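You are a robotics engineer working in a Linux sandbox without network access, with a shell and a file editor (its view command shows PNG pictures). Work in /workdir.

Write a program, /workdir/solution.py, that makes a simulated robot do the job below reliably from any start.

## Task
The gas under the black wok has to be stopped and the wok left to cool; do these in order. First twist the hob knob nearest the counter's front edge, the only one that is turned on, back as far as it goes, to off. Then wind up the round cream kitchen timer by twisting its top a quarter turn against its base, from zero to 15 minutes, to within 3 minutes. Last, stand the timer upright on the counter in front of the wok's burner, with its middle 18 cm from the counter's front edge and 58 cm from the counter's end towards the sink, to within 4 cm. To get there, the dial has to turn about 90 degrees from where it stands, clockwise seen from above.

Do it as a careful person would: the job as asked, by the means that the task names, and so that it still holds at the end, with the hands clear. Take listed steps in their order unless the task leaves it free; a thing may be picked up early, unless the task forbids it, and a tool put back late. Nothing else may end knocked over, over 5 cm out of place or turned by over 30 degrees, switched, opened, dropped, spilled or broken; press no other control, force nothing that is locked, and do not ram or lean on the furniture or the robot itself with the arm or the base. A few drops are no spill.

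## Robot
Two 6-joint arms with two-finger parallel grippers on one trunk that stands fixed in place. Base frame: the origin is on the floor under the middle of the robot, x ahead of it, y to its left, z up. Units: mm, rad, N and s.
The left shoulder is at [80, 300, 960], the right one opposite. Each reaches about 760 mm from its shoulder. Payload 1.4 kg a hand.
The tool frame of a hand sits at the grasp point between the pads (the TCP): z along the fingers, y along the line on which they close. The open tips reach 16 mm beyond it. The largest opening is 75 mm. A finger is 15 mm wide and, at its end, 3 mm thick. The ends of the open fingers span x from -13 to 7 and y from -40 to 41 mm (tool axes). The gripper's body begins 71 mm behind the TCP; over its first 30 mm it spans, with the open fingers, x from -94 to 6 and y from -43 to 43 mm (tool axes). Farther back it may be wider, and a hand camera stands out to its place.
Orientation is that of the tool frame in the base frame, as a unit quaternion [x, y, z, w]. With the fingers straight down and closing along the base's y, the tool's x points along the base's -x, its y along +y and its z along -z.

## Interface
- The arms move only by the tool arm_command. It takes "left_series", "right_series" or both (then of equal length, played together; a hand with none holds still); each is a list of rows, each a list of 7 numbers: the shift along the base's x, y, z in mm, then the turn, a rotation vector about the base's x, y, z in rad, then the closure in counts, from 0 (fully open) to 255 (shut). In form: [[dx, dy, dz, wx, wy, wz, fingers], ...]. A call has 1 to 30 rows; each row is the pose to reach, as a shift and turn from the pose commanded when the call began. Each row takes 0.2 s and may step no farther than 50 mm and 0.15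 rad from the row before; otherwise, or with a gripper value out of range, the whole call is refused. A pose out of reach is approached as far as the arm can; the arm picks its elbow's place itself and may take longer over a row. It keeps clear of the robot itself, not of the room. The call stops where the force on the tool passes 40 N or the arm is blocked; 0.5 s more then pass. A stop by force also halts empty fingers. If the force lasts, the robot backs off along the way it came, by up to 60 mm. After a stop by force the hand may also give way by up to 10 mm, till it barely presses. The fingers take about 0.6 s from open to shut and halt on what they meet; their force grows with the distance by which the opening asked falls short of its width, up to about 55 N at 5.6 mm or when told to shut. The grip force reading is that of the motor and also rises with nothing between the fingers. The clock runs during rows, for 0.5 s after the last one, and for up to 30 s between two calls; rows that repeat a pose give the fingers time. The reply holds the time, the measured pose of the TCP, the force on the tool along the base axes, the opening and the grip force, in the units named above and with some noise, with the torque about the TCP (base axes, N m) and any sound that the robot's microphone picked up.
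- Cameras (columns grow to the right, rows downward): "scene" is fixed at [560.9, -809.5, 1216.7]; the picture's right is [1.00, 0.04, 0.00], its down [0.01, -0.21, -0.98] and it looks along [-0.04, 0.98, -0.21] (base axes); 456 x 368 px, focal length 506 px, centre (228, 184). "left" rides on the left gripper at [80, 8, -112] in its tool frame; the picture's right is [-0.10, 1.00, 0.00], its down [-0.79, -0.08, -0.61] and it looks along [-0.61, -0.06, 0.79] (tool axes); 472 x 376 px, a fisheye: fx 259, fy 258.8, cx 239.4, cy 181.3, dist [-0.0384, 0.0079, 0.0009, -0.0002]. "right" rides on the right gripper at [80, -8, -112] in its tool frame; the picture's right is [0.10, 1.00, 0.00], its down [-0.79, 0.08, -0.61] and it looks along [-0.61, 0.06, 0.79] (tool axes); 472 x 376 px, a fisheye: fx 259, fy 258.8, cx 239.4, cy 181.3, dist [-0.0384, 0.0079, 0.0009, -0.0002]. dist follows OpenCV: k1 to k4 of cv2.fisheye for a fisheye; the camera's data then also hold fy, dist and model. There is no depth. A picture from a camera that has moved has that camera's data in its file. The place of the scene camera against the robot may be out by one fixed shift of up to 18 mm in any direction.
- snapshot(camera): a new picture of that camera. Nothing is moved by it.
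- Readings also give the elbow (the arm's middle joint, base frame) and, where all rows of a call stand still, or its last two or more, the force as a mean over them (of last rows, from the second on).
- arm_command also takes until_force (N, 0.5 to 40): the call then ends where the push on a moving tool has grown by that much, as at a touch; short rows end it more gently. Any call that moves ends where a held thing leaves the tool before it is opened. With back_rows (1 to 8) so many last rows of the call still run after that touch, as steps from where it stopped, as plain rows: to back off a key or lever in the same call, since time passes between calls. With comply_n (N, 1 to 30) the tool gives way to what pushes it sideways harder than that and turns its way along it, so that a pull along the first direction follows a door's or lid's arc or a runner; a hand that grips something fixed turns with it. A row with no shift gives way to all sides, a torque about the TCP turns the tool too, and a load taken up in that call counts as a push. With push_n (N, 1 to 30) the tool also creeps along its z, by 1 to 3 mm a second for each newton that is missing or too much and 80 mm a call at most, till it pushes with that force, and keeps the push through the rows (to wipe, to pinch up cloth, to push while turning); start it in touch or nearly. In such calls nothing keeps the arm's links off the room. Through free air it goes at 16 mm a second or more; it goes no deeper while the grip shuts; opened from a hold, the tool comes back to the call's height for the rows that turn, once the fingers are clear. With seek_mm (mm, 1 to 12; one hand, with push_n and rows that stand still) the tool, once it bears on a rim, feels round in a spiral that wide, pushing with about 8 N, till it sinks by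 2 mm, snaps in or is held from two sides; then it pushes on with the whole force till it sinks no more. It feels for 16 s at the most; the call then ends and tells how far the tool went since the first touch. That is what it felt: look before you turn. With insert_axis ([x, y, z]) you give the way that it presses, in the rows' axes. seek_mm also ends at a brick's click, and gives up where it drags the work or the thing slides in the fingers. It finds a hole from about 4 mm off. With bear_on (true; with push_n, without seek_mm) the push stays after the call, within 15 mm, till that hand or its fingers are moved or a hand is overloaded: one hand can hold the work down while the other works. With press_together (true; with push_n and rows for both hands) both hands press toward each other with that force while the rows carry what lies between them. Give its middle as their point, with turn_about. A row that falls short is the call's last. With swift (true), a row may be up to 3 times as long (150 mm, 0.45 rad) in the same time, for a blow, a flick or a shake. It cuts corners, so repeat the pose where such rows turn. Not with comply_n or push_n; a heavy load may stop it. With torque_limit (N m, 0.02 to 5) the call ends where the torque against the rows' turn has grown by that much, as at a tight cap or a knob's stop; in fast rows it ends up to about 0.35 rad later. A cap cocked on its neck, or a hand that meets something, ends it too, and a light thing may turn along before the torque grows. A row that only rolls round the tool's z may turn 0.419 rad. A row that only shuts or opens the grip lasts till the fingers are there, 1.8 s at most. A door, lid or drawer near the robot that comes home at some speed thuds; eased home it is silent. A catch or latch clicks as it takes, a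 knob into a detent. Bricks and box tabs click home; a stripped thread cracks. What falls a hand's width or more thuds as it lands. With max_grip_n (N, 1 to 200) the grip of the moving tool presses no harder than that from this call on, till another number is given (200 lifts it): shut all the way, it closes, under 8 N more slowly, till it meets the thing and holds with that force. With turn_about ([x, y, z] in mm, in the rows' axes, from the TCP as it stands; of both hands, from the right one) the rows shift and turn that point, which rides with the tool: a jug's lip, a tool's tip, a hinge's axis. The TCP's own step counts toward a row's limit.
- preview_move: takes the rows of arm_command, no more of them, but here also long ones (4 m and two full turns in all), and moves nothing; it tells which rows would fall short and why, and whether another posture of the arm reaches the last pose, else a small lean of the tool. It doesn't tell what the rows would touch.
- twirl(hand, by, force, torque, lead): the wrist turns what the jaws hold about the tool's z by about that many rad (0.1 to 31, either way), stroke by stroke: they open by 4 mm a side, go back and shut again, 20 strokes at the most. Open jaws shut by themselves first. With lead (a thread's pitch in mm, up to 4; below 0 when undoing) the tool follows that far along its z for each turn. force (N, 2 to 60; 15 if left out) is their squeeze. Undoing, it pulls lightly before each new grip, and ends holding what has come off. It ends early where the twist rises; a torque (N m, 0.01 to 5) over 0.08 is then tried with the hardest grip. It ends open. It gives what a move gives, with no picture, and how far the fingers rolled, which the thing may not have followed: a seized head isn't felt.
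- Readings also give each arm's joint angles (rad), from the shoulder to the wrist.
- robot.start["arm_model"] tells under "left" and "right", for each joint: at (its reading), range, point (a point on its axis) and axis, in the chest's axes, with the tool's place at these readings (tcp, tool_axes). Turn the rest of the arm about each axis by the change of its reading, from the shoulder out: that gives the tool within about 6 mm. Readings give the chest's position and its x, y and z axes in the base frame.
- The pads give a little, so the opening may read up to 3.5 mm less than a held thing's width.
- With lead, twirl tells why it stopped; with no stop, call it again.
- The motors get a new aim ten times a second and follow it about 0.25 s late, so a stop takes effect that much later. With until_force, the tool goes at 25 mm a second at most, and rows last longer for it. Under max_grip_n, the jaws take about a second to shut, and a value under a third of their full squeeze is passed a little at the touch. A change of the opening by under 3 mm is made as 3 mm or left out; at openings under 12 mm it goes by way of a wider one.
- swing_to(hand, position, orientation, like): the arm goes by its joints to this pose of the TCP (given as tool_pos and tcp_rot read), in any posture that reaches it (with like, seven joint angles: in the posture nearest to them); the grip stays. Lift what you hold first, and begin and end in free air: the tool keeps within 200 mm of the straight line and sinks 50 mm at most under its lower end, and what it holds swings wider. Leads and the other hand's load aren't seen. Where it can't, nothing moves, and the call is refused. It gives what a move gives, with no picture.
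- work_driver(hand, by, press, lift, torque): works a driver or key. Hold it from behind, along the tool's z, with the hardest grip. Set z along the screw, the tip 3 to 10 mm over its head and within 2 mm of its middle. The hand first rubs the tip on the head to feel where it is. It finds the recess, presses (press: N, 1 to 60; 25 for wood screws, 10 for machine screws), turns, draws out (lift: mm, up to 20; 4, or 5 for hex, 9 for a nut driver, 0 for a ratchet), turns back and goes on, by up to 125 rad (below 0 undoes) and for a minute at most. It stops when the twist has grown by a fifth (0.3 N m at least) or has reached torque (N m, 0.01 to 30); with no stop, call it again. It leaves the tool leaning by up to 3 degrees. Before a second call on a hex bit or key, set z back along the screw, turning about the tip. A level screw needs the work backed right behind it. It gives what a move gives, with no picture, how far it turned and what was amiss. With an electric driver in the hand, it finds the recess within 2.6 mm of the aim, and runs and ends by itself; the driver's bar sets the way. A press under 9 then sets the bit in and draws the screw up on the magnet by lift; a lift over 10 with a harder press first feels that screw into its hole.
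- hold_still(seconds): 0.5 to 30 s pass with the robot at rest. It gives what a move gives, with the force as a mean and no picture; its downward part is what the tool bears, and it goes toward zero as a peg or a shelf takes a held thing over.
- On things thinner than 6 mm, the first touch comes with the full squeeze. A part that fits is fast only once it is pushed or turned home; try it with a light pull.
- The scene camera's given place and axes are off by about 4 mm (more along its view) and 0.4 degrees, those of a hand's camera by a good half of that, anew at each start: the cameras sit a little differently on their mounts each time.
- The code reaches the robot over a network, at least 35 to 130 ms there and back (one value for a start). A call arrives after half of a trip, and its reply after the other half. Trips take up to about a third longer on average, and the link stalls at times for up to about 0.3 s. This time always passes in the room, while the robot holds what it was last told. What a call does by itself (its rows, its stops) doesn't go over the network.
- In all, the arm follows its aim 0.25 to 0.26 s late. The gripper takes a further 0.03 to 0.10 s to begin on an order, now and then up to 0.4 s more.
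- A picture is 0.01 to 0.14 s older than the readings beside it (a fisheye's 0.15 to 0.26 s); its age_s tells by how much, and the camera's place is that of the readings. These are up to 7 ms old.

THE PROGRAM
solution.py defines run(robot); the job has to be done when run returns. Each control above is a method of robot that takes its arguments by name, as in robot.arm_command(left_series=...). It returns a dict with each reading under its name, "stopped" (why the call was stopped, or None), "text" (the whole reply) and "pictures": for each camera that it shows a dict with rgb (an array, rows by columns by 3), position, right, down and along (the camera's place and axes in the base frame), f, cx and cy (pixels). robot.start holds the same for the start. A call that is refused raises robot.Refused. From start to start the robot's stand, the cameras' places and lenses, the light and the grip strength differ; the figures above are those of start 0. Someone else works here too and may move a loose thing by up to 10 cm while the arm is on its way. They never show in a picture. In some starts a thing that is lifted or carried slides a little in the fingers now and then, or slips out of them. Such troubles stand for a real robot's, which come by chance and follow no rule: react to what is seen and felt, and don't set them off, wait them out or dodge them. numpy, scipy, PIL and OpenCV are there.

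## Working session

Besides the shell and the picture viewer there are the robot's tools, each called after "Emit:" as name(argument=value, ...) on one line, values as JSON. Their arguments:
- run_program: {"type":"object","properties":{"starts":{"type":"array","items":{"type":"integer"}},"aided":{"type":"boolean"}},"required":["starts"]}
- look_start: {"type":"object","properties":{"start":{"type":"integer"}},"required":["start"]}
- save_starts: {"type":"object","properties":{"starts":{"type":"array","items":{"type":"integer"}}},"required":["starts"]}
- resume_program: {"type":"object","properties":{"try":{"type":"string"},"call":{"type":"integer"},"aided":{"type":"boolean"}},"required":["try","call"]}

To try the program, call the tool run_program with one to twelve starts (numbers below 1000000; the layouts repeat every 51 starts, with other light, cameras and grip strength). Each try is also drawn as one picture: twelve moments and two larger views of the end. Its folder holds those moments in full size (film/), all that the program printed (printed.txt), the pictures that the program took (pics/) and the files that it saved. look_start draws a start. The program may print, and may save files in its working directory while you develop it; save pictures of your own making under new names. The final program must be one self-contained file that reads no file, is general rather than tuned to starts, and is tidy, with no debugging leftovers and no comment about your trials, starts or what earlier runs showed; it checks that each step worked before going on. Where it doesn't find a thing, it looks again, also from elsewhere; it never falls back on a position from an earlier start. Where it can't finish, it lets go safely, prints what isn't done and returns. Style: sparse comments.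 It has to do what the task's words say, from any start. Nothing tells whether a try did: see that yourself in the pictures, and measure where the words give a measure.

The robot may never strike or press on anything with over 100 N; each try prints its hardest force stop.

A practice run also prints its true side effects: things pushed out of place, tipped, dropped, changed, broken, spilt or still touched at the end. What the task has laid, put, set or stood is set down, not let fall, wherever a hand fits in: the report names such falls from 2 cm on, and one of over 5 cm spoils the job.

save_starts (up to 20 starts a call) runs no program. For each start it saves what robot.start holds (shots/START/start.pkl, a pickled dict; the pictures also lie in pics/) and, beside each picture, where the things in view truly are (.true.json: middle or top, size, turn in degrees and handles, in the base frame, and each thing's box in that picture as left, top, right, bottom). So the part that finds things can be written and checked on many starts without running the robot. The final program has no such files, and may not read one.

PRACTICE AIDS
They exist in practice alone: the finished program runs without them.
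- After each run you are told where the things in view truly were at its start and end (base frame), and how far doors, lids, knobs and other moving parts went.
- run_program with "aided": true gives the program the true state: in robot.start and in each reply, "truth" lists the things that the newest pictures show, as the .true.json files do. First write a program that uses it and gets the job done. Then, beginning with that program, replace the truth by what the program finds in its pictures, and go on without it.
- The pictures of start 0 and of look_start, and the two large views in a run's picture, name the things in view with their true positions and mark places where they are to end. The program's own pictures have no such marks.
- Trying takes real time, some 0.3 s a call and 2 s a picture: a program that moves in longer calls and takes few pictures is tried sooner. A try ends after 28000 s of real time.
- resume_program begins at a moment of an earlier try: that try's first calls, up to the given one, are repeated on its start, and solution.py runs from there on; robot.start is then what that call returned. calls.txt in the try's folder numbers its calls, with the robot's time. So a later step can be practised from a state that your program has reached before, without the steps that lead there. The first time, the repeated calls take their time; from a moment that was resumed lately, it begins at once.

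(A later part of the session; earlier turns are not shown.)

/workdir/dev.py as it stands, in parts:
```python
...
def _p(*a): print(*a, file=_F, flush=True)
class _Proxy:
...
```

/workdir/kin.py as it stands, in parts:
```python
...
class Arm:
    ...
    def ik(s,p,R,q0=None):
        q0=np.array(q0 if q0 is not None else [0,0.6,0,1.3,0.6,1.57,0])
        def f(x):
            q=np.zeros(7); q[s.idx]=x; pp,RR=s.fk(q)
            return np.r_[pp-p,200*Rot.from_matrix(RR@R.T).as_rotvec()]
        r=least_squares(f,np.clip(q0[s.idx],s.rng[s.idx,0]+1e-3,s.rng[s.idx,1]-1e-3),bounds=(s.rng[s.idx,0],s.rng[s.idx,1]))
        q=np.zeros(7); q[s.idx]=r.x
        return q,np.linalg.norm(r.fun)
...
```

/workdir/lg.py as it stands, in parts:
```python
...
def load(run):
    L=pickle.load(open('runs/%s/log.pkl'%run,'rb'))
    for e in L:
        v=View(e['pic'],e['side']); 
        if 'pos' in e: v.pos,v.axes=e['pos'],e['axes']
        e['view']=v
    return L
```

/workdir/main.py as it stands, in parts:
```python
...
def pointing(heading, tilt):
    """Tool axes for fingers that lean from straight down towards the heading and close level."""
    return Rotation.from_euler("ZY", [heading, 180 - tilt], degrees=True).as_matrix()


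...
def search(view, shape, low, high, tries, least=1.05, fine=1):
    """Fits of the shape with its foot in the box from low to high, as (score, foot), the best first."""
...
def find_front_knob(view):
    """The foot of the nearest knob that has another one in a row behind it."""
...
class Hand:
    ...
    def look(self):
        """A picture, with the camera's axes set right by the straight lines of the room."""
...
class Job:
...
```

Emit:
run_program(starts=[1020,1021,1023,1024,1026,1027,1029,1030,1032,1033,1035,1036])

```text
start 1020: the program ran to its end; ended at 195 s after 125 calls; force stops 0; side effects: none; picture: runs/024_start1020/film.png
truly, at the start (base frame, mm): hob front left knob middle [705.0, -205.0, 925.0], turned to 90.0 degrees (shut 0.0, open 160.0); dial middle [540.0, 0.0, 953.0], turned to 0.0 degrees (shut 0.0, open 355.0); kitchen timer middle [540.0, 0.0, 922.0], turned -90.0 degrees; counter before the hob top [480.0, 130.0, 905.0], turned -90.0 degrees; trivet middle [475.0, -170.0, 914.0], turned -90.0 degrees; right pan cupboard door middle [404.0, -165.0, 511.0], turned to 0.0 degrees (shut 0.0, open 108.0); left pan cupboard door middle [404.0, 163.0, 511.0], turned to 0.0 degrees (shut 0.0, open 108.0)
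truly, at the end (base frame, mm): hob front left knob middle [705.0, -205.0, 925.0], turned to 0.1 degrees (shut 0.0, open 160.0); dial middle [537.0, 231.0, 953.0], turned to 85.3 degrees (shut 0.0, open 355.0); kitchen timer middle [537.0, 231.0, 922.0], turned -99.0 degrees; counter before the hob top [480.0, 130.0, 905.0], turned -90.0 degrees; trivet middle [475.0, -170.0, 914.0], turned -90.0 degrees; wok middle [725.0, 145.0, 1020.0], turned -122.0 degrees
truly, parts that move: hob front left knob turns from 0 (shut) to 160 (open) degrees: 90 at the start, 0 to 90.2 on the way, 0.1 at the end; dial turns from 0 (shut) to 355 (open) degrees: 0 at the start, 0 to 88.7 on the way, 85.3 at the end; right pan cupboard door turns from 0 (shut) to 108 (open) degrees: 0 at the start, 0 to 0 on the way, 0 at the end; left pan cupboard door turns from 0 (shut) to 108 (open) degrees: 0 at the start, 0 to 0 on the way, 0 at the end; hob back left knob turns from 0 (shut) to 160 (open) degrees: 0 at the start, 0 to 0 on the way, 0 at the end; hob back right knob turns from 0 (shut) to 160 (open) degrees: 0 at the start, 0 to 0 on the way, 0 at the end; hob front right knob turns from 0 (shut) to 160 (open) degrees: 0 at the start, 0 to 0 on the way, 0 at the end; store cupboard drawer slides from 0 (shut) to 475 (open) mm: -0 at the start, -0 to -0 on the way, -0 at the end
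Gas off; the timer stands in its place and shows 14.5 minutes.

start 1021: the program ran to its end; ended at 184 s after 126 calls; force stops 0; side effects: none; picture: runs/024_start1021/film.png
truly, at the start (base frame, mm): hob front left knob middle [655.0, -255.0, 925.0], turned to 90.0 degrees (shut 0.0, open 160.0); dial middle [490.0, -50.0, 953.0], turned to 0.0 degrees (shut 0.0, open 355.0); kitchen timer middle [490.0, -50.0, 922.0], turned -90.0 degrees; counter before the hob top [430.0, 80.0, 905.0], turned -90.0 degrees; trivet middle [425.0, -220.0, 914.0], turned -90.0 degrees; wok middle [675.0, 95.0, 1020.0], turned -122.0 degrees; store cupboard drawer middle [552.0, 578.0, 779.0], slid to -0.0 (shut 0.0, open 475.0)
truly, at the end (base frame, mm): hob front left knob middle [655.0, -255.0, 925.0], turned to -0.0 degrees (shut 0.0, open 160.0); dial middle [499.0, 184.0, 953.0], turned to 91.6 degrees (shut 0.0, open 355.0); kitchen timer middle [499.0, 184.0, 922.0], turned -87.0 degrees; counter before the hob top [430.0, 80.0, 905.0], turned -90.0 degrees; trivet middle [425.0, -220.0, 914.0], turned -90.0 degrees; wok middle [675.0, 95.0, 1020.0], turned -122.0 degrees; store cupboard drawer middle [552.0, 578.0, 779.0], slid to -0.0 (shut 0.0, open 475.0); tongs middle [736.0, -340.0, 920.0], turned 0.0 degrees
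truly, parts that move: hob front left knob turns from 0 (shut) to 160 (open) degrees: 90 at the start, 0 to 90 on the way, -0 at the end; dial turns from 0 (shut) to 355 (open) degrees: 0 at the start, 0 to 95.6 on the way, 91.6 at the end; store cupboard drawer slides from 0 (shut) to 475 (open) mm: -0 at the start, -0 to -0 on the way, -0 at the end; hob back left knob turns from 0 (shut) to 160 (open) degrees: 0 at the start, 0 to 0 on the way, 0 at the end; hob back right knob turns from 0 (shut) to 160 (open) degrees: 0 at the start, 0 to 0 on the way, 0 at the end; hob front right knob turns from 0 (shut) to 160 (open) degrees: 0 at the start, 0 to 0 on the way, 0 at the end; left pan cupboard door turns from 0 (shut) to 108 (open) degrees: 0 at the start, 0 to 0 on the way, 0 at the end; kitchen scale tare button slides from 0 (shut) to 2 (open) mm: -0 at the start, -0 to -0 on the way, -0 at the end
Gas off; the timer stands in its place and shows 15.5 minutes.

start 1023: the program ran to its end; ended at 212 s after 144 calls; force stops 0; side effects: none; picture: runs/024_start1023/film.png
truly, at the start (base frame, mm): hob front left knob middle [705.0, -205.0, 925.0], turned to 90.0 degrees (shut 0.0, open 160.0); dial middle [540.0, 0.0, 953.0], turned to 0.0 degrees (shut 0.0, open 355.0); kitchen timer middle [540.0, 0.0, 922.0], turned -90.0 degrees; counter before the hob top [480.0, 130.0, 905.0], turned -90.0 degrees; trivet middle [475.0, -170.0, 914.0], turned -90.0 degrees; right pan cupboard door middle [404.0, -165.0, 511.0], turned to 0.0 degrees (shut 0.0, open 108.0); left pan cupboard door middle [404.0, 163.0, 511.0], turned to 0.0 degrees (shut 0.0, open 108.0)
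truly, at the end (base frame, mm): hob front left knob middle [705.0, -205.0, 925.0], turned to 0.5 degrees (shut 0.0, open 160.0); dial middle [540.0, 224.0, 953.0], turned to 92.7 degrees (shut 0.0, open 355.0); kitchen timer middle [540.0, 224.0, 922.0], turned -112.0 degrees; counter before the hob top [480.0, 130.0, 905.0], turned -90.0 degrees; trivet middle [475.0, -170.0, 914.0], turned -90.0 degrees; wok middle [725.0, 145.0, 1020.0], turned -122.0 degrees
truly, parts that move: hob front left knob turns from 0 (shut) to 160 (open) degrees: 90 at the start, 0 to 90.1 on the way, 0.5 at the end; dial turns from 0 (shut) to 355 (open) degrees: 0 at the start, 0 to 95.6 on the way, 92.7 at the end; right pan cupboard door turns from 0 (shut) to 108 (open) degrees: 0 at the start, 0 to 0 on the way, 0 at the end; left pan cupboard door turns from 0 (shut) to 108 (open) degrees: 0 at the start, 0 to 0 on the way, 0 at the end; hob back left knob turns from 0 (shut) to 160 (open) degrees: 0 at the start, 0 to 0 on the way, 0 at the end; hob back right knob turns from 0 (shut) to 160 (open) degrees: 0 at the start, 0 to 0 on the way, 0 at the end; hob front right knob turns from 0 (shut) to 160 (open) degrees: 0 at the start, 0 to 0 on the way, 0 at the end; store cupboard drawer slides from 0 (shut) to 475 (open) mm: -0 at the start, -0 to -0 on the way, -0 at the end
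Gas off; the timer stands in its place and shows 15.7 minutes.

start 1024: the program ran to its end; ended at 218 s after 150 calls; force stops 0; side effects: none; picture: runs/024_start1024/film.png
truly, at the start (base frame, mm): hob front left knob middle [655.0, -255.0, 925.0], turned to 90.0 degrees (shut 0.0, open 160.0); dial middle [490.0, -50.0, 953.0], turned to 0.0 degrees (shut 0.0, open 355.0); kitchen timer middle [490.0, -50.0, 922.0], turned -90.0 degrees; counter before the hob top [430.0, 80.0, 905.0], turned -90.0 degrees; trivet middle [425.0, -220.0, 914.0], turned -90.0 degrees; wok middle [675.0, 95.0, 1020.0], turned -122.0 degrees
truly, at the end (base frame, mm): hob front left knob middle [655.0, -255.0, 925.0], turned to 0.4 degrees (shut 0.0, open 160.0); dial middle [496.0, 172.0, 953.0], turned to 93.3 degrees (shut 0.0, open 355.0); kitchen timer middle [496.0, 172.0, 922.0], turned -109.0 degrees; counter before the hob top [430.0, 80.0, 905.0], turned -90.0 degrees; trivet middle [425.0, -220.0, 914.0], turned -90.0 degrees; wok middle [675.0, 95.0, 1020.0], turned -122.0 degrees; tongs middle [736.0, -340.0, 920.0], turned 0.0 degrees
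truly, parts that move: hob front left knob turns from 0 (shut) to 160 (open) degrees: 90 at the start, 0 to 90.3 on the way, 0.4 at the end; dial turns from 0 (shut) to 355 (open) degrees: 0 at the start, 0 to 95.9 on the way, 93.3 at the end; store cupboard drawer slides from 0 (shut) to 475 (open) mm: -0 at the start, -0 to -0 on the way, -0 at the end; hob back left knob turns from 0 (shut) to 160 (open) degrees: 0 at the start, 0 to 0 on the way, 0 at the end; hob back right knob turns from 0 (shut) to 160 (open) degrees: 0 at the start, 0 to 0 on the way, 0 at the end; hob front right knob turns from 0 (shut) to 160 (open) degrees: 0 at the start, 0 to 0 on the way, 0 at the end; left pan cupboard door turns from 0 (shut) to 108 (open) degrees: 0 at the start, 0 to 0 on the way, 0 at the end
Gas off; the timer stands in its place and shows 15.8 minutes.

start 1026: the program ran to its end; ended at 221 s after 153 calls; force stops 0; side effects: none; picture: runs/024_start1026/film.png
truly, at the start (base frame, mm): hob front left knob middle [705.0, -205.0, 925.0], turned to 90.0 degrees (shut 0.0, open 160.0); dial middle [540.0, 0.0, 953.0], turned to 0.0 degrees (shut 0.0, open 355.0); kitchen timer middle [540.0, 0.0, 922.0], turned -90.0 degrees; counter before the hob top [480.0, 130.0, 905.0], turned -90.0 degrees; trivet middle [475.0, -170.0, 914.0], turned -90.0 degrees; right pan cupboard door middle [404.0, -165.0, 511.0], turned to 0.0 degrees (shut 0.0, open 108.0); left pan cupboard door middle [404.0, 163.0, 511.0], turned to 0.0 degrees (shut 0.0, open 108.0)
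truly, at the end (base frame, mm): hob front left knob middle [705.0, -205.0, 925.0], turned to 0.2 degrees (shut 0.0, open 160.0); dial middle [536.0, 231.0, 953.0], turned to 93.3 degrees (shut 0.0, open 355.0); kitchen timer middle [536.0, 231.0, 922.0], turned -108.0 degrees; counter before the hob top [480.0, 130.0, 905.0], turned -90.0 degrees; trivet middle [475.0, -170.0, 914.0], turned -90.0 degrees; wok middle [725.0, 145.0, 1020.0], turned -122.0 degrees
truly, parts that move: hob front left knob turns from 0 (shut) to 160 (open) degrees: 90 at the start, 0 to 90 on the way, 0.2 at the end; dial turns from 0 (shut) to 355 (open) degrees: 0 at the start, 0 to 97 on the way, 93.3 at the end; right pan cupboard door turns from 0 (shut) to 108 (open) degrees: 0 at the start, 0 to 0 on the way, 0 at the end; left pan cupboard door turns from 0 (shut) to 108 (open) degrees: 0 at the start, 0 to 0 on the way, 0 at the end; hob back left knob turns from 0 (shut) to 160 (open) degrees: 0 at the start, 0 to 0 on the way, 0 at the end; hob back right knob turns from 0 (shut) to 160 (open) degrees: 0 at the start, 0 to 0 on the way, 0 at the end; hob front right knob turns from 0 (shut) to 160 (open) degrees: 0 at the start, 0 to 0 on the way, 0 at the end; store cupboard drawer slides from 0 (shut) to 475 (open) mm: -0 at the start, -0 to -0 on the way, -0 at the end
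Gas off; the timer stands in its place and shows 15.8 minutes.

start 1027: the program ran to its end; ended at 212 s after 141 calls; force stops 0; side effects: none; picture: runs/024_start1027/film.png
truly, at the start (base frame, mm): hob front left knob middle [655.0, -255.0, 925.0], turned to 90.0 degrees (shut 0.0, open 160.0); dial middle [490.0, -50.0, 953.0], turned to 0.0 degrees (shut 0.0, open 355.0); kitchen timer middle [490.0, -50.0, 922.0], turned -90.0 degrees; counter before the hob top [430.0, 80.0, 905.0], turned -90.0 degrees; trivet middle [425.0, -220.0, 914.0], turned -90.0 degrees; wok middle [675.0, 95.0, 1020.0], turned -122.0 degrees
truly, at the end (base frame, mm): hob front left knob middle [655.0, -255.0, 925.0], turned to 0.2 degrees (shut 0.0, open 160.0); dial middle [490.0, 172.0, 953.0], turned to 91.3 degrees (shut 0.0, open 355.0); kitchen timer middle [490.0, 172.0, 922.0], turned -92.0 degrees; counter before the hob top [430.0, 80.0, 905.0], turned -90.0 degrees; trivet middle [425.0, -220.0, 914.0], turned -90.0 degrees; wok middle [675.0, 95.0, 1020.0], turned -122.0 degrees; tongs middle [736.0, -340.0, 920.0], turned 0.0 degrees
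truly, parts that move: hob front left knob turns from 0 (shut) to 160 (open) degrees: 90 at the start, 0.2 to 90 on the way, 0.2 at the end; dial turns from 0 (shut) to 355 (open) degrees: 0 at the start, 0 to 94.8 on the way, 91.3 at the end; hob back left knob turns from 0 (shut) to 160 (open) degrees: 0 at the start, 0 to 0 on the way, 0 at the end; hob back right knob turns from 0 (shut) to 160 (open) degrees: 0 at the start, 0 to 0 on the way, 0 at the end; hob front right knob turns from 0 (shut) to 160 (open) degrees: 0 at the start, 0 to 0 on the way, 0 at the end; left pan cupboard door turns from 0 (shut) to 108 (open) degrees: 0 at the start, 0 to 0 on the way, 0 at the end; store cupboard drawer slides from 0 (shut) to 475 (open) mm: -0 at the start, -0 to -0 on the way, -0 at the end
Gas off; the timer stands in its place and shows 15.5 minutes.

start 1029: the program ran to its end; ended at 184 s after 128 calls; force stops 0; side effects: none; picture: runs/024_start1029/film.png
truly, at the start (base frame, mm): hob front left knob middle [705.0, -205.0, 925.0], turned to 90.0 degrees (shut 0.0, open 160.0); dial middle [540.0, 0.0, 953.0], turned to 0.0 degrees (shut 0.0, open 355.0); kitchen timer middle [540.0, 0.0, 922.0], turned -90.0 degrees; counter before the hob top [480.0, 130.0, 905.0], turned -90.0 degrees; trivet middle [475.0, -170.0, 914.0], turned -90.0 degrees; right pan cupboard door middle [404.0, -165.0, 511.0], turned to 0.0 degrees (shut 0.0, open 108.0); left pan cupboard door middle [404.0, 163.0, 511.0], turned to 0.0 degrees (shut 0.0, open 108.0)
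truly, at the end (base frame, mm): hob front left knob middle [705.0, -205.0, 925.0], turned to 0.1 degrees (shut 0.0, open 160.0); dial middle [542.0, 226.0, 953.0], turned to 95.0 degrees (shut 0.0, open 355.0); kitchen timer middle [542.0, 226.0, 922.0], turned -91.0 degrees; counter before the hob top [480.0, 130.0, 905.0], turned -90.0 degrees; trivet middle [475.0, -170.0, 914.0], turned -90.0 degrees; wok middle [725.0, 145.0, 1020.0], turned -122.0 degrees
truly, parts that move: hob front left knob turns from 0 (shut) to 160 (open) degrees: 90 at the start, 0 to 90 on the way, 0.1 at the end; dial turns from 0 (shut) to 355 (open) degrees: 0 at the start, 0 to 98.1 on the way, 95 at the end; right pan cupboard door turns from 0 (shut) to 108 (open) degrees: 0 at the start, 0 to 0 on the way, 0 at the end; left pan cupboard door turns from 0 (shut) to 108 (open) degrees: 0 at the start, 0 to 0 on the way, 0 at the end; hob back left knob turns from 0 (shut) to 160 (open) degrees: 0 at the start, 0 to 0 on the way, 0 at the end; hob back right knob turns from 0 (shut) to 160 (open) degrees: 0 at the start, 0 to 0 on the way, 0 at the end; hob front right knob turns from 0 (shut) to 160 (open) degrees: 0 at the start, 0 to 0 on the way, 0 at the end; store cupboard drawer slides from 0 (shut) to 475 (open) mm: -0 at the start, -0 to -0 on the way, -0 at the end
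Gas off; the timer stands in its place and shows 16.1 minutes.

start 1030: the program ran to its end; ended at 210 s after 141 calls; force stops 0; side effects: none; picture: runs/024_start1030/film.png
truly, at the start (base frame, mm): hob front left knob middle [655.0, -255.0, 925.0], turned to 90.0 degrees (shut 0.0, open 160.0); dial middle [490.0, -50.0, 953.0], turned to 0.0 degrees (shut 0.0, open 355.0); kitchen timer middle [490.0, -50.0, 922.0], turned -90.0 degrees; counter before the hob top [430.0, 80.0, 905.0], turned -90.0 degrees; trivet middle [425.0, -220.0, 914.0], turned -90.0 degrees; wok middle [675.0, 95.0, 1020.0], turned -122.0 degrees; store cupboard drawer middle [552.0, 578.0, 779.0], slid to -0.0 (shut 0.0, open 475.0)
truly, at the end (base frame, mm): hob front left knob middle [655.0, -255.0, 925.0], turned to -0.0 degrees (shut 0.0, open 160.0); dial middle [489.0, 176.0, 953.0], turned to 85.9 degrees (shut 0.0, open 355.0); kitchen timer middle [489.0, 176.0, 922.0], turned -97.0 degrees; counter before the hob top [430.0, 80.0, 905.0], turned -90.0 degrees; trivet middle [425.0, -220.0, 914.0], turned -90.0 degrees; wok middle [675.0, 95.0, 1020.0], turned -122.0 degrees; store cupboard drawer middle [552.0, 578.0, 779.0], slid to -0.0 (shut 0.0, open 475.0); tongs middle [736.0, -340.0, 920.0], turned 0.0 degrees
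truly, parts that move: hob front left knob turns from 0 (shut) to 160 (open) degrees: 90 at the start, 0 to 90.1 on the way, -0 at the end; dial turns from 0 (shut) to 355 (open) degrees: 0 at the start, 0 to 89.8 on the way, 85.9 at the end; store cupboard drawer slides from 0 (shut) to 475 (open) mm: -0 at the start, -0 to -0 on the way, -0 at the end; hob back left knob turns from 0 (shut) to 160 (open) degrees: 0 at the start, 0 to 0 on the way, 0 at the end; hob back right knob turns from 0 (shut) to 160 (open) degrees: 0 at the start, 0 to 0 on the way, 0 at the end; hob front right knob turns from 0 (shut) to 160 (open) degrees: 0 at the start, 0 to 0 on the way, 0 at the end; left pan cupboard door turns from 0 (shut) to 108 (open) degrees: 0 at the start, 0 to 0 on the way, 0 at the end
Gas off; the timer stands in its place and shows 14.5 minutes.

start 1032: the program ran to its end; ended at 206 s after 144 calls; force stops 0; side effects: none; picture: runs/024_start1032/film.png
truly, at the start (base frame, mm): hob front left knob middle [705.0, -205.0, 925.0], turned to 90.0 degrees (shut 0.0, open 160.0); dial middle [540.0, 0.0, 953.0], turned to 0.0 degrees (shut 0.0, open 355.0); kitchen timer middle [540.0, 0.0, 922.0], turned -90.0 degrees; counter before the hob top [480.0, 130.0, 905.0], turned -90.0 degrees; trivet middle [475.0, -170.0, 914.0], turned -90.0 degrees; right pan cupboard door middle [404.0, -165.0, 511.0], turned to 0.0 degrees (shut 0.0, open 108.0); left pan cupboard door middle [404.0, 163.0, 511.0], turned to 0.0 degrees (shut 0.0, open 108.0)
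truly, at the end (base frame, mm): hob front left knob middle [705.0, -205.0, 925.0], turned to 0.0 degrees (shut 0.0, open 160.0); dial middle [538.0, 234.0, 953.0], turned to 88.4 degrees (shut 0.0, open 355.0); kitchen timer middle [538.0, 234.0, 922.0], turned -102.0 degrees; counter before the hob top [480.0, 130.0, 905.0], turned -90.0 degrees; trivet middle [475.0, -170.0, 914.0], turned -90.0 degrees; wok middle [725.0, 145.0, 1020.0], turned -122.0 degrees
truly, parts that move: hob front left knob turns from 0 (shut) to 160 (open) degrees: 90 at the start, 0 to 90 on the way, 0 at the end; dial turns from 0 (shut) to 355 (open) degrees: 0 at the start, 0 to 91.9 on the way, 88.4 at the end; right pan cupboard door turns from 0 (shut) to 108 (open) degrees: 0 at the start, 0 to 0 on the way, 0 at the end; left pan cupboard door turns from 0 (shut) to 108 (open) degrees: 0 at the start, 0 to 0 on the way, 0 at the end; hob back left knob turns from 0 (shut) to 160 (open) degrees: 0 at the start, 0 to 0 on the way, 0 at the end; hob back right knob turns from 0 (shut) to 160 (open) degrees: 0 at the start, 0 to 0 on the way, 0 at the end; hob front right knob turns from 0 (shut) to 160 (open) degrees: 0 at the start, 0 to 0 on the way, 0 at the end; store cupboard drawer slides from 0 (shut) to 475 (open) mm: -0 at the start, -0 to -0 on the way, -0 at the end
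knob: the right hand fell short of its aim
Gas off; the timer stands in its place and shows 15.0 minutes.

start 1033: the program ran to its end; ended at 189 s after 132 calls; force stops 0; side effects: none; picture: runs/024_start1033/film.png
truly, at the start (base frame, mm): hob front left knob middle [655.0, -255.0, 925.0], turned to 90.0 degrees (shut 0.0, open 160.0); dial middle [490.0, -50.0, 953.0], turned to 0.0 degrees (shut 0.0, open 355.0); kitchen timer middle [490.0, -50.0, 922.0], turned -90.0 degrees; counter before the hob top [430.0, 80.0, 905.0], turned -90.0 degrees; trivet middle [425.0, -220.0, 914.0], turned -90.0 degrees; wok middle [675.0, 95.0, 1020.0], turned -122.0 degrees
truly, at the end (base frame, mm): hob front left knob middle [655.0, -255.0, 925.0], turned to 0.6 degrees (shut 0.0, open 160.0); dial middle [494.0, 179.0, 953.0], turned to 91.7 degrees (shut 0.0, open 355.0); kitchen timer middle [494.0, 179.0, 922.0], turned -92.0 degrees; counter before the hob top [430.0, 80.0, 905.0], turned -90.0 degrees; trivet middle [425.0, -220.0, 914.0], turned -90.0 degrees; wok middle [675.0, 95.0, 1020.0], turned -122.0 degrees; tongs middle [736.0, -340.0, 920.0], turned 0.0 degrees
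truly, parts that move: hob front left knob turns from 0 (shut) to 160 (open) degrees: 90 at the start, 0 to 90.4 on the way, 0.6 at the end; dial turns from 0 (shut) to 355 (open) degrees: 0 at the start, 0 to 95.4 on the way, 91.7 at the end; store cupboard drawer slides from 0 (shut) to 475 (open) mm: -0 at the start, -0 to -0 on the way, -0 at the end; hob back left knob turns from 0 (shut) to 160 (open) degrees: 0 at the start, 0 to 0 on the way, 0 at the end; hob back right knob turns from 0 (shut) to 160 (open) degrees: 0 at the start, 0 to 0 on the way, 0 at the end; hob front right knob turns from 0 (shut) to 160 (open) degrees: 0 at the start, 0 to 0 on the way, 0 at the end; left pan cupboard door turns from 0 (shut) to 108 (open) degrees: 0 at the start, 0 to 0 on the way, 0 at the end
Gas off; the timer stands in its place and shows 15.5 minutes.

start 1035: the program ran to its end; ended at 194 s after 133 calls; force stops 0; side effects: none; picture: runs/024_start1035/film.png
truly, at the start (base frame, mm): hob front left knob middle [705.0, -205.0, 925.0], turned to 90.0 degrees (shut 0.0, open 160.0); dial middle [540.0, 0.0, 953.0], turned to 0.0 degrees (shut 0.0, open 355.0); kitchen timer middle [540.0, 0.0, 922.0], turned -90.0 degrees; counter before the hob top [480.0, 130.0, 905.0], turned -90.0 degrees; trivet middle [475.0, -170.0, 914.0], turned -90.0 degrees; right pan cupboard door middle [404.0, -165.0, 511.0], turned to 0.0 degrees (shut 0.0, open 108.0); left pan cupboard door middle [404.0, 163.0, 511.0], turned to 0.0 degrees (shut 0.0, open 108.0)
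truly, at the end (base frame, mm): hob front left knob middle [705.0, -205.0, 925.0], turned to 0.0 degrees (shut 0.0, open 160.0); dial middle [540.0, 229.0, 953.0], turned to 92.1 degrees (shut 0.0, open 355.0); kitchen timer middle [540.0, 229.0, 922.0], turned -92.0 degrees; counter before the hob top [480.0, 130.0, 905.0], turned -90.0 degrees; trivet middle [475.0, -170.0, 914.0], turned -90.0 degrees; wok middle [725.0, 145.0, 1020.0], turned -122.0 degrees
truly, parts that move: hob front left knob turns from 0 (shut) to 160 (open) degrees: 90 at the start, 0 to 90 on the way, 0 at the end; dial turns from 0 (shut) to 355 (open) degrees: 0 at the start, 0 to 95.4 on the way, 92.1 at the end; right pan cupboard door turns from 0 (shut) to 108 (open) degrees: 0 at the start, 0 to 0 on the way, 0 at the end; left pan cupboard door turns from 0 (shut) to 108 (open) degrees: 0 at the start, 0 to 0 on the way, 0 at the end; hob back left knob turns from 0 (shut) to 160 (open) degrees: 0 at the start, 0 to 0 on the way, 0 at the end; hob back right knob turns from 0 (shut) to 160 (open) degrees: 0 at the start, 0 to 0 on the way, 0 at the end; hob front right knob turns from 0 (shut) to 160 (open) degrees: 0 at the start, 0 to 0 on the way, 0 at the end; store cupboard drawer slides from 0 (shut) to 475 (open) mm: -0 at the start, -0 to -0 on the way, -0 at the end
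Gas off; the timer stands in its place and shows 15.6 minutes.

start 1036: the program ran to its end; ended at 182 s after 119 calls; force stops 0; side effects: none; picture: runs/024_start1036/film.png
truly, at the start (base frame, mm): hob front left knob middle [655.0, -255.0, 925.0], turned to 90.0 degrees (shut 0.0, open 160.0); dial middle [490.0, -50.0, 953.0], turned to 0.0 degrees (shut 0.0, open 355.0); kitchen timer middle [490.0, -50.0, 922.0], turned -90.0 degrees; counter before the hob top [430.0, 80.0, 905.0], turned -90.0 degrees; trivet middle [425.0, -220.0, 914.0], turned -90.0 degrees; wok middle [675.0, 95.0, 1020.0], turned -122.0 degrees; store cupboard drawer middle [552.0, 578.0, 779.0], slid to -0.0 (shut 0.0, open 475.0)
truly, at the end (base frame, mm): hob front left knob middle [655.0, -255.0, 925.0], turned to 0.5 degrees (shut 0.0, open 160.0); dial middle [500.0, 178.0, 953.0], turned to 89.9 degrees (shut 0.0, open 355.0); kitchen timer middle [500.0, 178.0, 922.0], turned -85.0 degrees; counter before the hob top [430.0, 80.0, 905.0], turned -90.0 degrees; trivet middle [425.0, -220.0, 914.0], turned -90.0 degrees; wok middle [675.0, 95.0, 1020.0], turned -122.0 degrees; tongs middle [736.0, -340.0, 920.0], turned 0.0 degrees; store cupboard drawer middle [552.0, 578.0, 779.0], slid to -0.0 (shut 0.0, open 475.0)
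truly, parts that move: hob front left knob turns from 0 (shut) to 160 (open) degrees: 90 at the start, 0 to 90.2 on the way, 0.5 at the end; dial turns from 0 (shut) to 355 (open) degrees: 0 at the start, 0 to 94.6 on the way, 89.9 at the end; store cupboard drawer slides from 0 (shut) to 475 (open) mm: -0 at the start, -0 to -0 on the way, -0 at the end; hob back left knob turns from 0 (shut) to 160 (open) degrees: 0 at the start, 0 to 0 on the way, 0 at the end; hob back right knob turns from 0 (shut) to 160 (open) degrees: 0 at the start, 0 to 0 on the way, 0 at the end; hob front right knob turns from 0 (shut) to 160 (open) degrees: 0 at the start, 0 to 0 on the way, 0 at the end; left pan cupboard door turns from 0 (shut) to 108 (open) degrees: 0 at the start, 0 to 0 on the way, 0 at the end
Gas off; the timer stands in its place and shows 15.2 minutes.
```

```bash
cd /workdir && head -n 24 runs/024_start1032/calls.txt | cut -c1-300; ls runs/024_start1032/pics | head -n 20
```

```text
1 2.0 s arm_command
2 3.9 s arm_command
3 5.7 s arm_command
4 5.8 s snapshot
5 9.1 s arm_command
6 9.1 s snapshot
7 11.3 s arm_command
8 12.3 s arm_command
9 14.7 s arm_command
10 15.6 s arm_command
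11 15.7 s snapshot
12 18.7 s arm_command
13 18.7 s snapshot
14 22.2 s arm_command
15 23.2 s arm_command
16 24.2 s arm_command
17 24.2 s snapshot
18 26.3 s arm_command
19 27.2 s arm_command
20 27.3 s snapshot
21 29.3 s arm_command
22 29.3 s snapshot
23 30.9 s arm_command
24 31.9 s arm_command
000_left.json
000_left.png
000_right.json
000_right.png
000_scene.json
000_scene.png
005_right.json
005_right.png
007_right.json
007_right.png
013_right.json
013_right.png
016_right.json
016_right.png
021_right.json
021_right.png
024_right.json
024_right.png
027_right.json
027_right.png
```

View /workdir/runs/024_start1032/film.png

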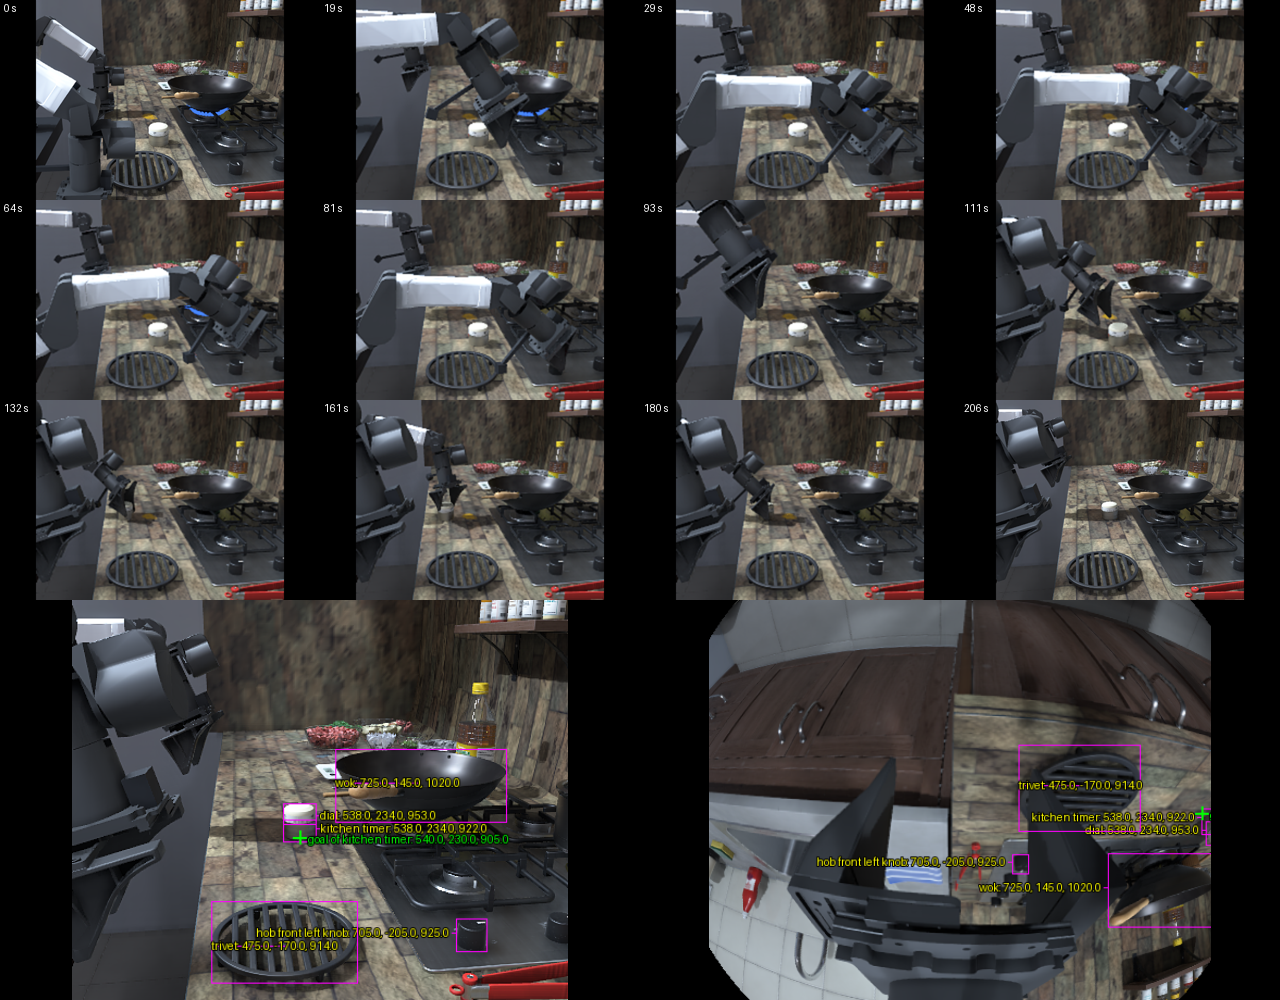

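View /workdir/runs/023_start1005/film.png

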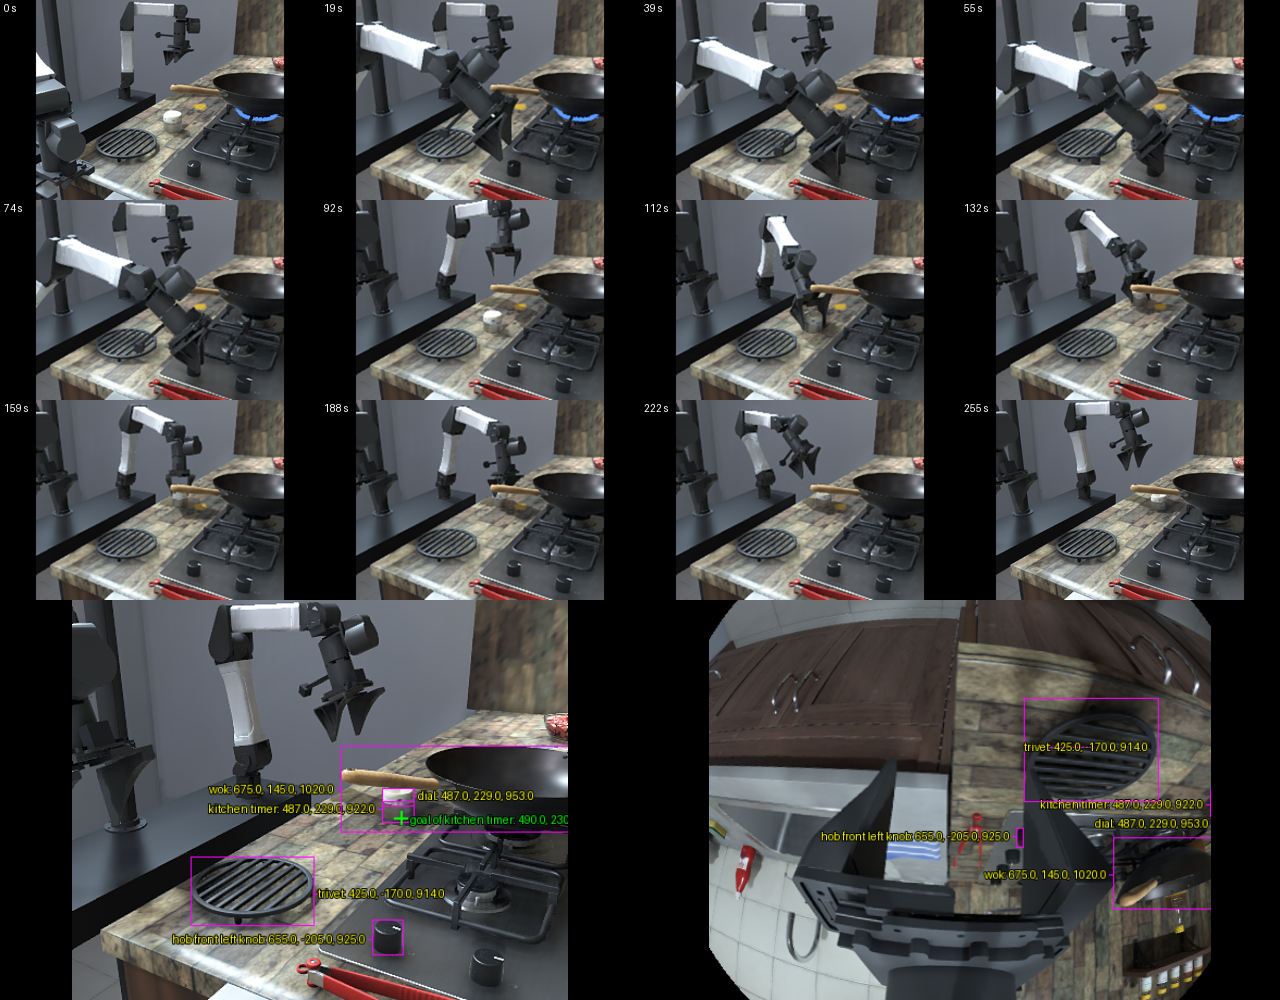

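```bash
cd /workdir && cat > t30.py <<'E'
import json,cv2,sys,numpy as np, main as M
from scipy import ndimage
np.set_printoptions(precision=1,suppress=True)
def pic(d,n):
    j=json.load(open(f'{d}/pics/{n}.json')); j['rgb']=cv2.imread(f'{d}/pics/{n}.png')[...,::-1]; return j
class R:
    def __init__(s,d): s.d=d; s.start={'right_tool_pos':[0,0,0],'right_tcp_rot':[0,1,0,0],'right_grip_width':75}
    def snapshot(s,camera): return {'pictures':{camera:s.p}}
d=sys.argv[1]; r=R(d); h=M.Hand(r,'right')
for n in sys.argv[2:]:
    r.p=p=pic(d,n+'_right')
    C=np.transpose([p[k] for k in('right','down','along')]); T=np.transpose([[0.10,1,0],[-0.79,0.08,-0.61],[-0.61,0.06,0.79]])
    h.pos=np.array(p['position'])-C@np.linalg.inv(T)@[80,-8,-112]
    v=h.look()
    print(n,'tcp',h.pos,'skew',M.Rotation.from_matrix(h.skew).as_rotvec(degrees=True),'front',M.find_front_knob(v))
    print('   ',' | '.join('%.2f %s'%f for f in M.search(v,M.KNOB,[450,-450,870],[1000,-50,945],16,1.1)))
E
python3 t30.py runs/024_start1032 005 007 013 016; python3 - <<'E'
import cv2,numpy as np
ims=[cv2.imread(f'/workdir/runs/024_start1032/pics/{n}_right.png')[::-1,::-1] for n in('005','007','013','016')]
cv2.imwrite('/workdir/pics/m.png',np.vstack([np.hstack(ims[:2]),np.hstack(ims[2:])]))
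E
```

```text
005 tcp [ 399.6 -278.6 1122.7] skew [ 1.   1.5 -2.5] front [ 754.1 -192.8  900.1]
    1.98 [ 824.4 -201.2  932.6] | 1.97 [ 823.1 -201.5  933.1] | 1.96 [ 821.2 -201.8  933.9] | 1.90 [1010.4 -192.7  912.8] | 1.90 [ 985.1 -196.3  920.4] | 1.87 [ 857.  -195.6  916.4] | 1.77 [ 754.1 -192.8  900.1] | 1.75 [ 706.1 -202.3  931.2] | 1.75 [ 706.  -202.2  931. ]
007 tcp [ 585.7 -218.3 1062.1] skew [-0.5  7.5 -3.5] front [ 714.1 -203.5  948.6]
    1.87 [ 838.5 -204.5  944.7] | 1.83 [ 835.3 -204.8  947. ] | 1.79 [ 841.4 -204.4  942. ] | 1.78 [ 978.6 -204.1  936.2] | 1.77 [ 978.8 -204.2  936.7] | 1.72 [ 714.1 -203.5  948.6] | 1.71 [ 862.6 -202.4  932. ] | 1.54 [ 726.3 -202.3  938.5] | 1.51 [ 725.8 -202.4  937.8]
013 tcp [ 396.7 -280.5 1113. ] skew [ 0.   6.  -3.5] front [ 718.5 -205.8  886.5]
    1.97 [ 837.8 -207.8  883.2] | 1.97 [ 837.6 -207.9  882.7] | 1.93 [ 999.3 -205.4  860.3] | 1.91 [ 837.2 -208.   885.3] | 1.78 [ 718.5 -205.8  886.5] | 1.77 [ 721.  -205.3  884.8] | 1.76 [ 710.7 -207.4  892.7] | 1.70 [ 962.4 -209.   878.9] | 1.69 [ 955.6 -210.   881.6]
016 tcp [ 546.6 -231.3 1041.1] skew [ 0.   3.  -3.5] front [ 701.8 -205.7  923.1]
    1.90 [ 830.  -206.   917.8] | 1.90 [ 831.  -205.7  917.3] | 1.76 [ 701.8 -205.7  923.1] | 1.73 [ 983.8 -204.3  906.1] | 1.68 [ 710.4 -204.8  916.1] | 1.68 [ 710.1 -205.   916.3] | 1.65 [ 839.8 -204.7  910.5] | 1.36 [ 934.3 -208.1  926. ]
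```

View /workdir/pics/m.png

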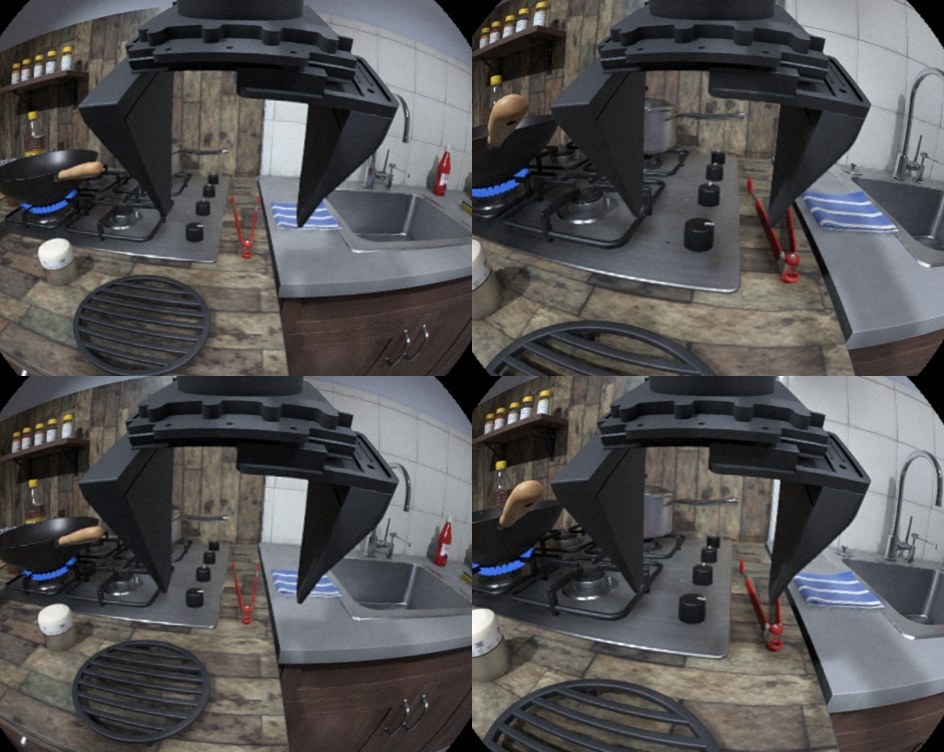

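```bash
cd /workdir && cat > t31.py <<'E'
from kin import *
import main as M, json
np.set_printoptions(precision=2,suppress=True)
st=pickle.load(open('shots/0/start.pkl','rb')); a=Arm(st,'right')
for k in ([714,-203.5,948.6],[702,-205,923],[705,-205,911],[730,-205,911],[740,-205,930]):
    k=np.array(k); d=np.hypot(*(k[:2]-[60,-300])); rot=M.pointing(11,np.interp(d,[600,675],[45,56]))
    for so in (90,40,0):
        p=k+25*M.UP-so*rot[:,2]; q,e=a.ik(p,rot)
        print(k,so,p,'err %.1f'%e,np.minimum(q-a.rng[:,0],a.rng[:,1]-q)[a.idx])
for n in('005','007','013','016'):
    j=json.load(open(f'runs/024_start1032/pics/{n}_right.json')); print(n,j['position'],j['along'],np.degrees(np.arcsin(j['along'][2])),j.get('age_s'))
E
python3 t31.py; cat runs/0{19,21,22}*/detail.txt | grep -A4 "== view_knob" | grep find_front_knob | tr -d '[]' | awk '{print $4}' | sort -n | tr '\n' ' '
```

```text
[ 714.  -203.5  948.6] 90 [ 642.56 -217.39 1026.55] err 0.0 [2.71 1.46 1.07 1.04 1.49 2.02]
[ 714.  -203.5  948.6] 40 [ 682.25 -209.67  997.13] err 0.0 [2.72 1.25 0.85 1.02 1.49 2.03]
[ 714.  -203.5  948.6] 0 [ 714.  -203.5  973.6] err 0.0 [2.72 1.03 0.52 0.92 1.49 2.03]
[ 702 -205  923] 90 [ 632.21 -218.57 1003.18] err 0.0 [2.71 1.49 1.19 1.1  1.49 2.02]
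[ 702 -205  923] 40 [ 670.98 -211.03  972.52] err 0.0 [2.72 1.3  1.   1.1  1.49 2.02]
[ 702 -205  923] 0 [ 702. -205.  948.] err 0.0 [2.72 1.11 0.76 1.05 1.49 2.03]
[ 705 -205  911] 90 [ 634.8  -218.65  990.64] err 0.0 [2.71 1.48 1.23 1.16 1.49 2.02]
[ 705 -205  911] 40 [ 673.8  -211.06  960.28] err 0.0 [2.72 1.29 1.04 1.15 1.49 2.02]
[ 705 -205  911] 0 [ 705. -205.  936.] err 0.0 [2.72 1.1  0.8  1.1  1.49 2.03]
[ 730 -205  911] 90 [ 656.76 -219.24  986.33] err 0.0 [2.7  1.43 1.2  1.24 1.48 2.02]
[ 730 -205  911] 40 [ 697.45 -211.33  958.37] err 0.0 [2.71 1.22 0.96 1.21 1.48 2.02]
[ 730 -205  911] 0 [ 730. -205.  936.] err 0.0 [2.71 1.   0.64 1.11 1.48 2.03]
[ 740 -205  930] 90 [ 666.76 -219.24 1005.33] err 0.0 [2.7  1.38 1.05 1.14 1.48 2.02]
[ 740 -205  930] 40 [ 707.45 -211.33  977.37] err 0.0 [2.71 1.15 0.76 1.08 1.48 2.02]
[ 740 -205  930] 0 [ 740. -205.  955.] err 2.2 [2.71 0.81 0.21 0.87 1.48 2.02]
005 [269.8, -286.7, 1168.4] [0.9531, 0.0604, -0.2964] -17.241506499965794 0.175
007 [455.7, -237.0, 1104.1] [0.9532, 0.1385, -0.2689] -15.598820931814808 0.163
013 [268.3, -288.9, 1162.7] [0.9435, 0.0628, -0.3253] -18.98375138347347 0.175
016 [417.9, -249.5, 1087.3] [0.9444, 0.1347, -0.2998] -17.445591060248795 0.175
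```

```bash
cd /workdir && cp solution.py final_a.py && cat > hook3.py <<'E'

Job.measure_counter = Job.set_timer = lambda self: None
_ac = _Proxy.arm_command
def _ac2(s, **k):
    r = _ac(s, **k); _p('        q', np.degrees(r['right_joint angles'])); return r
_Proxy.arm_command = _ac2
E
cat main.py dev.py hook3.py > solution.py
```

```text
(no output)
```

Emit:
run_program(starts=[1032], aided=true)

```text
start 1032: the program ran to its end; ended at 83 s after 50 calls; force stops 0; side effects: none; picture: runs/025_start1032/film.png
truly, at the start (base frame, mm): hob front left knob middle [705.0, -205.0, 925.0], turned to 90.0 degrees (shut 0.0, open 160.0); dial middle [540.0, 0.0, 953.0], turned to 0.0 degrees (shut 0.0, open 355.0); kitchen timer middle [540.0, 0.0, 922.0], turned -90.0 degrees; counter before the hob top [480.0, 130.0, 905.0], turned -90.0 degrees; trivet middle [475.0, -170.0, 914.0], turned -90.0 degrees; right pan cupboard door middle [404.0, -165.0, 511.0], turned to 0.0 degrees (shut 0.0, open 108.0); left pan cupboard door middle [404.0, 163.0, 511.0], turned to 0.0 degrees (shut 0.0, open 108.0)
truly, at the end (base frame, mm): hob front left knob middle [705.0, -205.0, 925.0], turned to 0.1 degrees (shut 0.0, open 160.0); dial middle [540.0, 0.0, 953.0], turned to 0.0 degrees (shut 0.0, open 355.0); kitchen timer middle [540.0, 0.0, 922.0], turned -90.0 degrees; counter before the hob top [480.0, 130.0, 905.0], turned -90.0 degrees; trivet middle [475.0, -170.0, 914.0], turned -90.0 degrees; wok middle [725.0, 145.0, 1020.0], turned -122.0 degrees
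truly, parts that move: hob front left knob turns from 0 (shut) to 160 (open) degrees: 90 at the start, 0 to 90.1 on the way, 0.1 at the end; dial turns from 0 (shut) to 355 (open) degrees: 0 at the start, 0 to 0 on the way, 0 at the end; right pan cupboard door turns from 0 (shut) to 108 (open) degrees: 0 at the start, 0 to 0 on the way, 0 at the end; left pan cupboard door turns from 0 (shut) to 108 (open) degrees: 0 at the start, 0 to 0 on the way, 0 at the end; hob back left knob turns from 0 (shut) to 160 (open) degrees: 0 at the start, 0 to 0 on the way, 0 at the end; hob back right knob turns from 0 (shut) to 160 (open) degrees: 0 at the start, 0 to 0 on the way, 0 at the end; hob front right knob turns from 0 (shut) to 160 (open) degrees: 0 at the start, 0 to 0 on the way, 0 at the end
```

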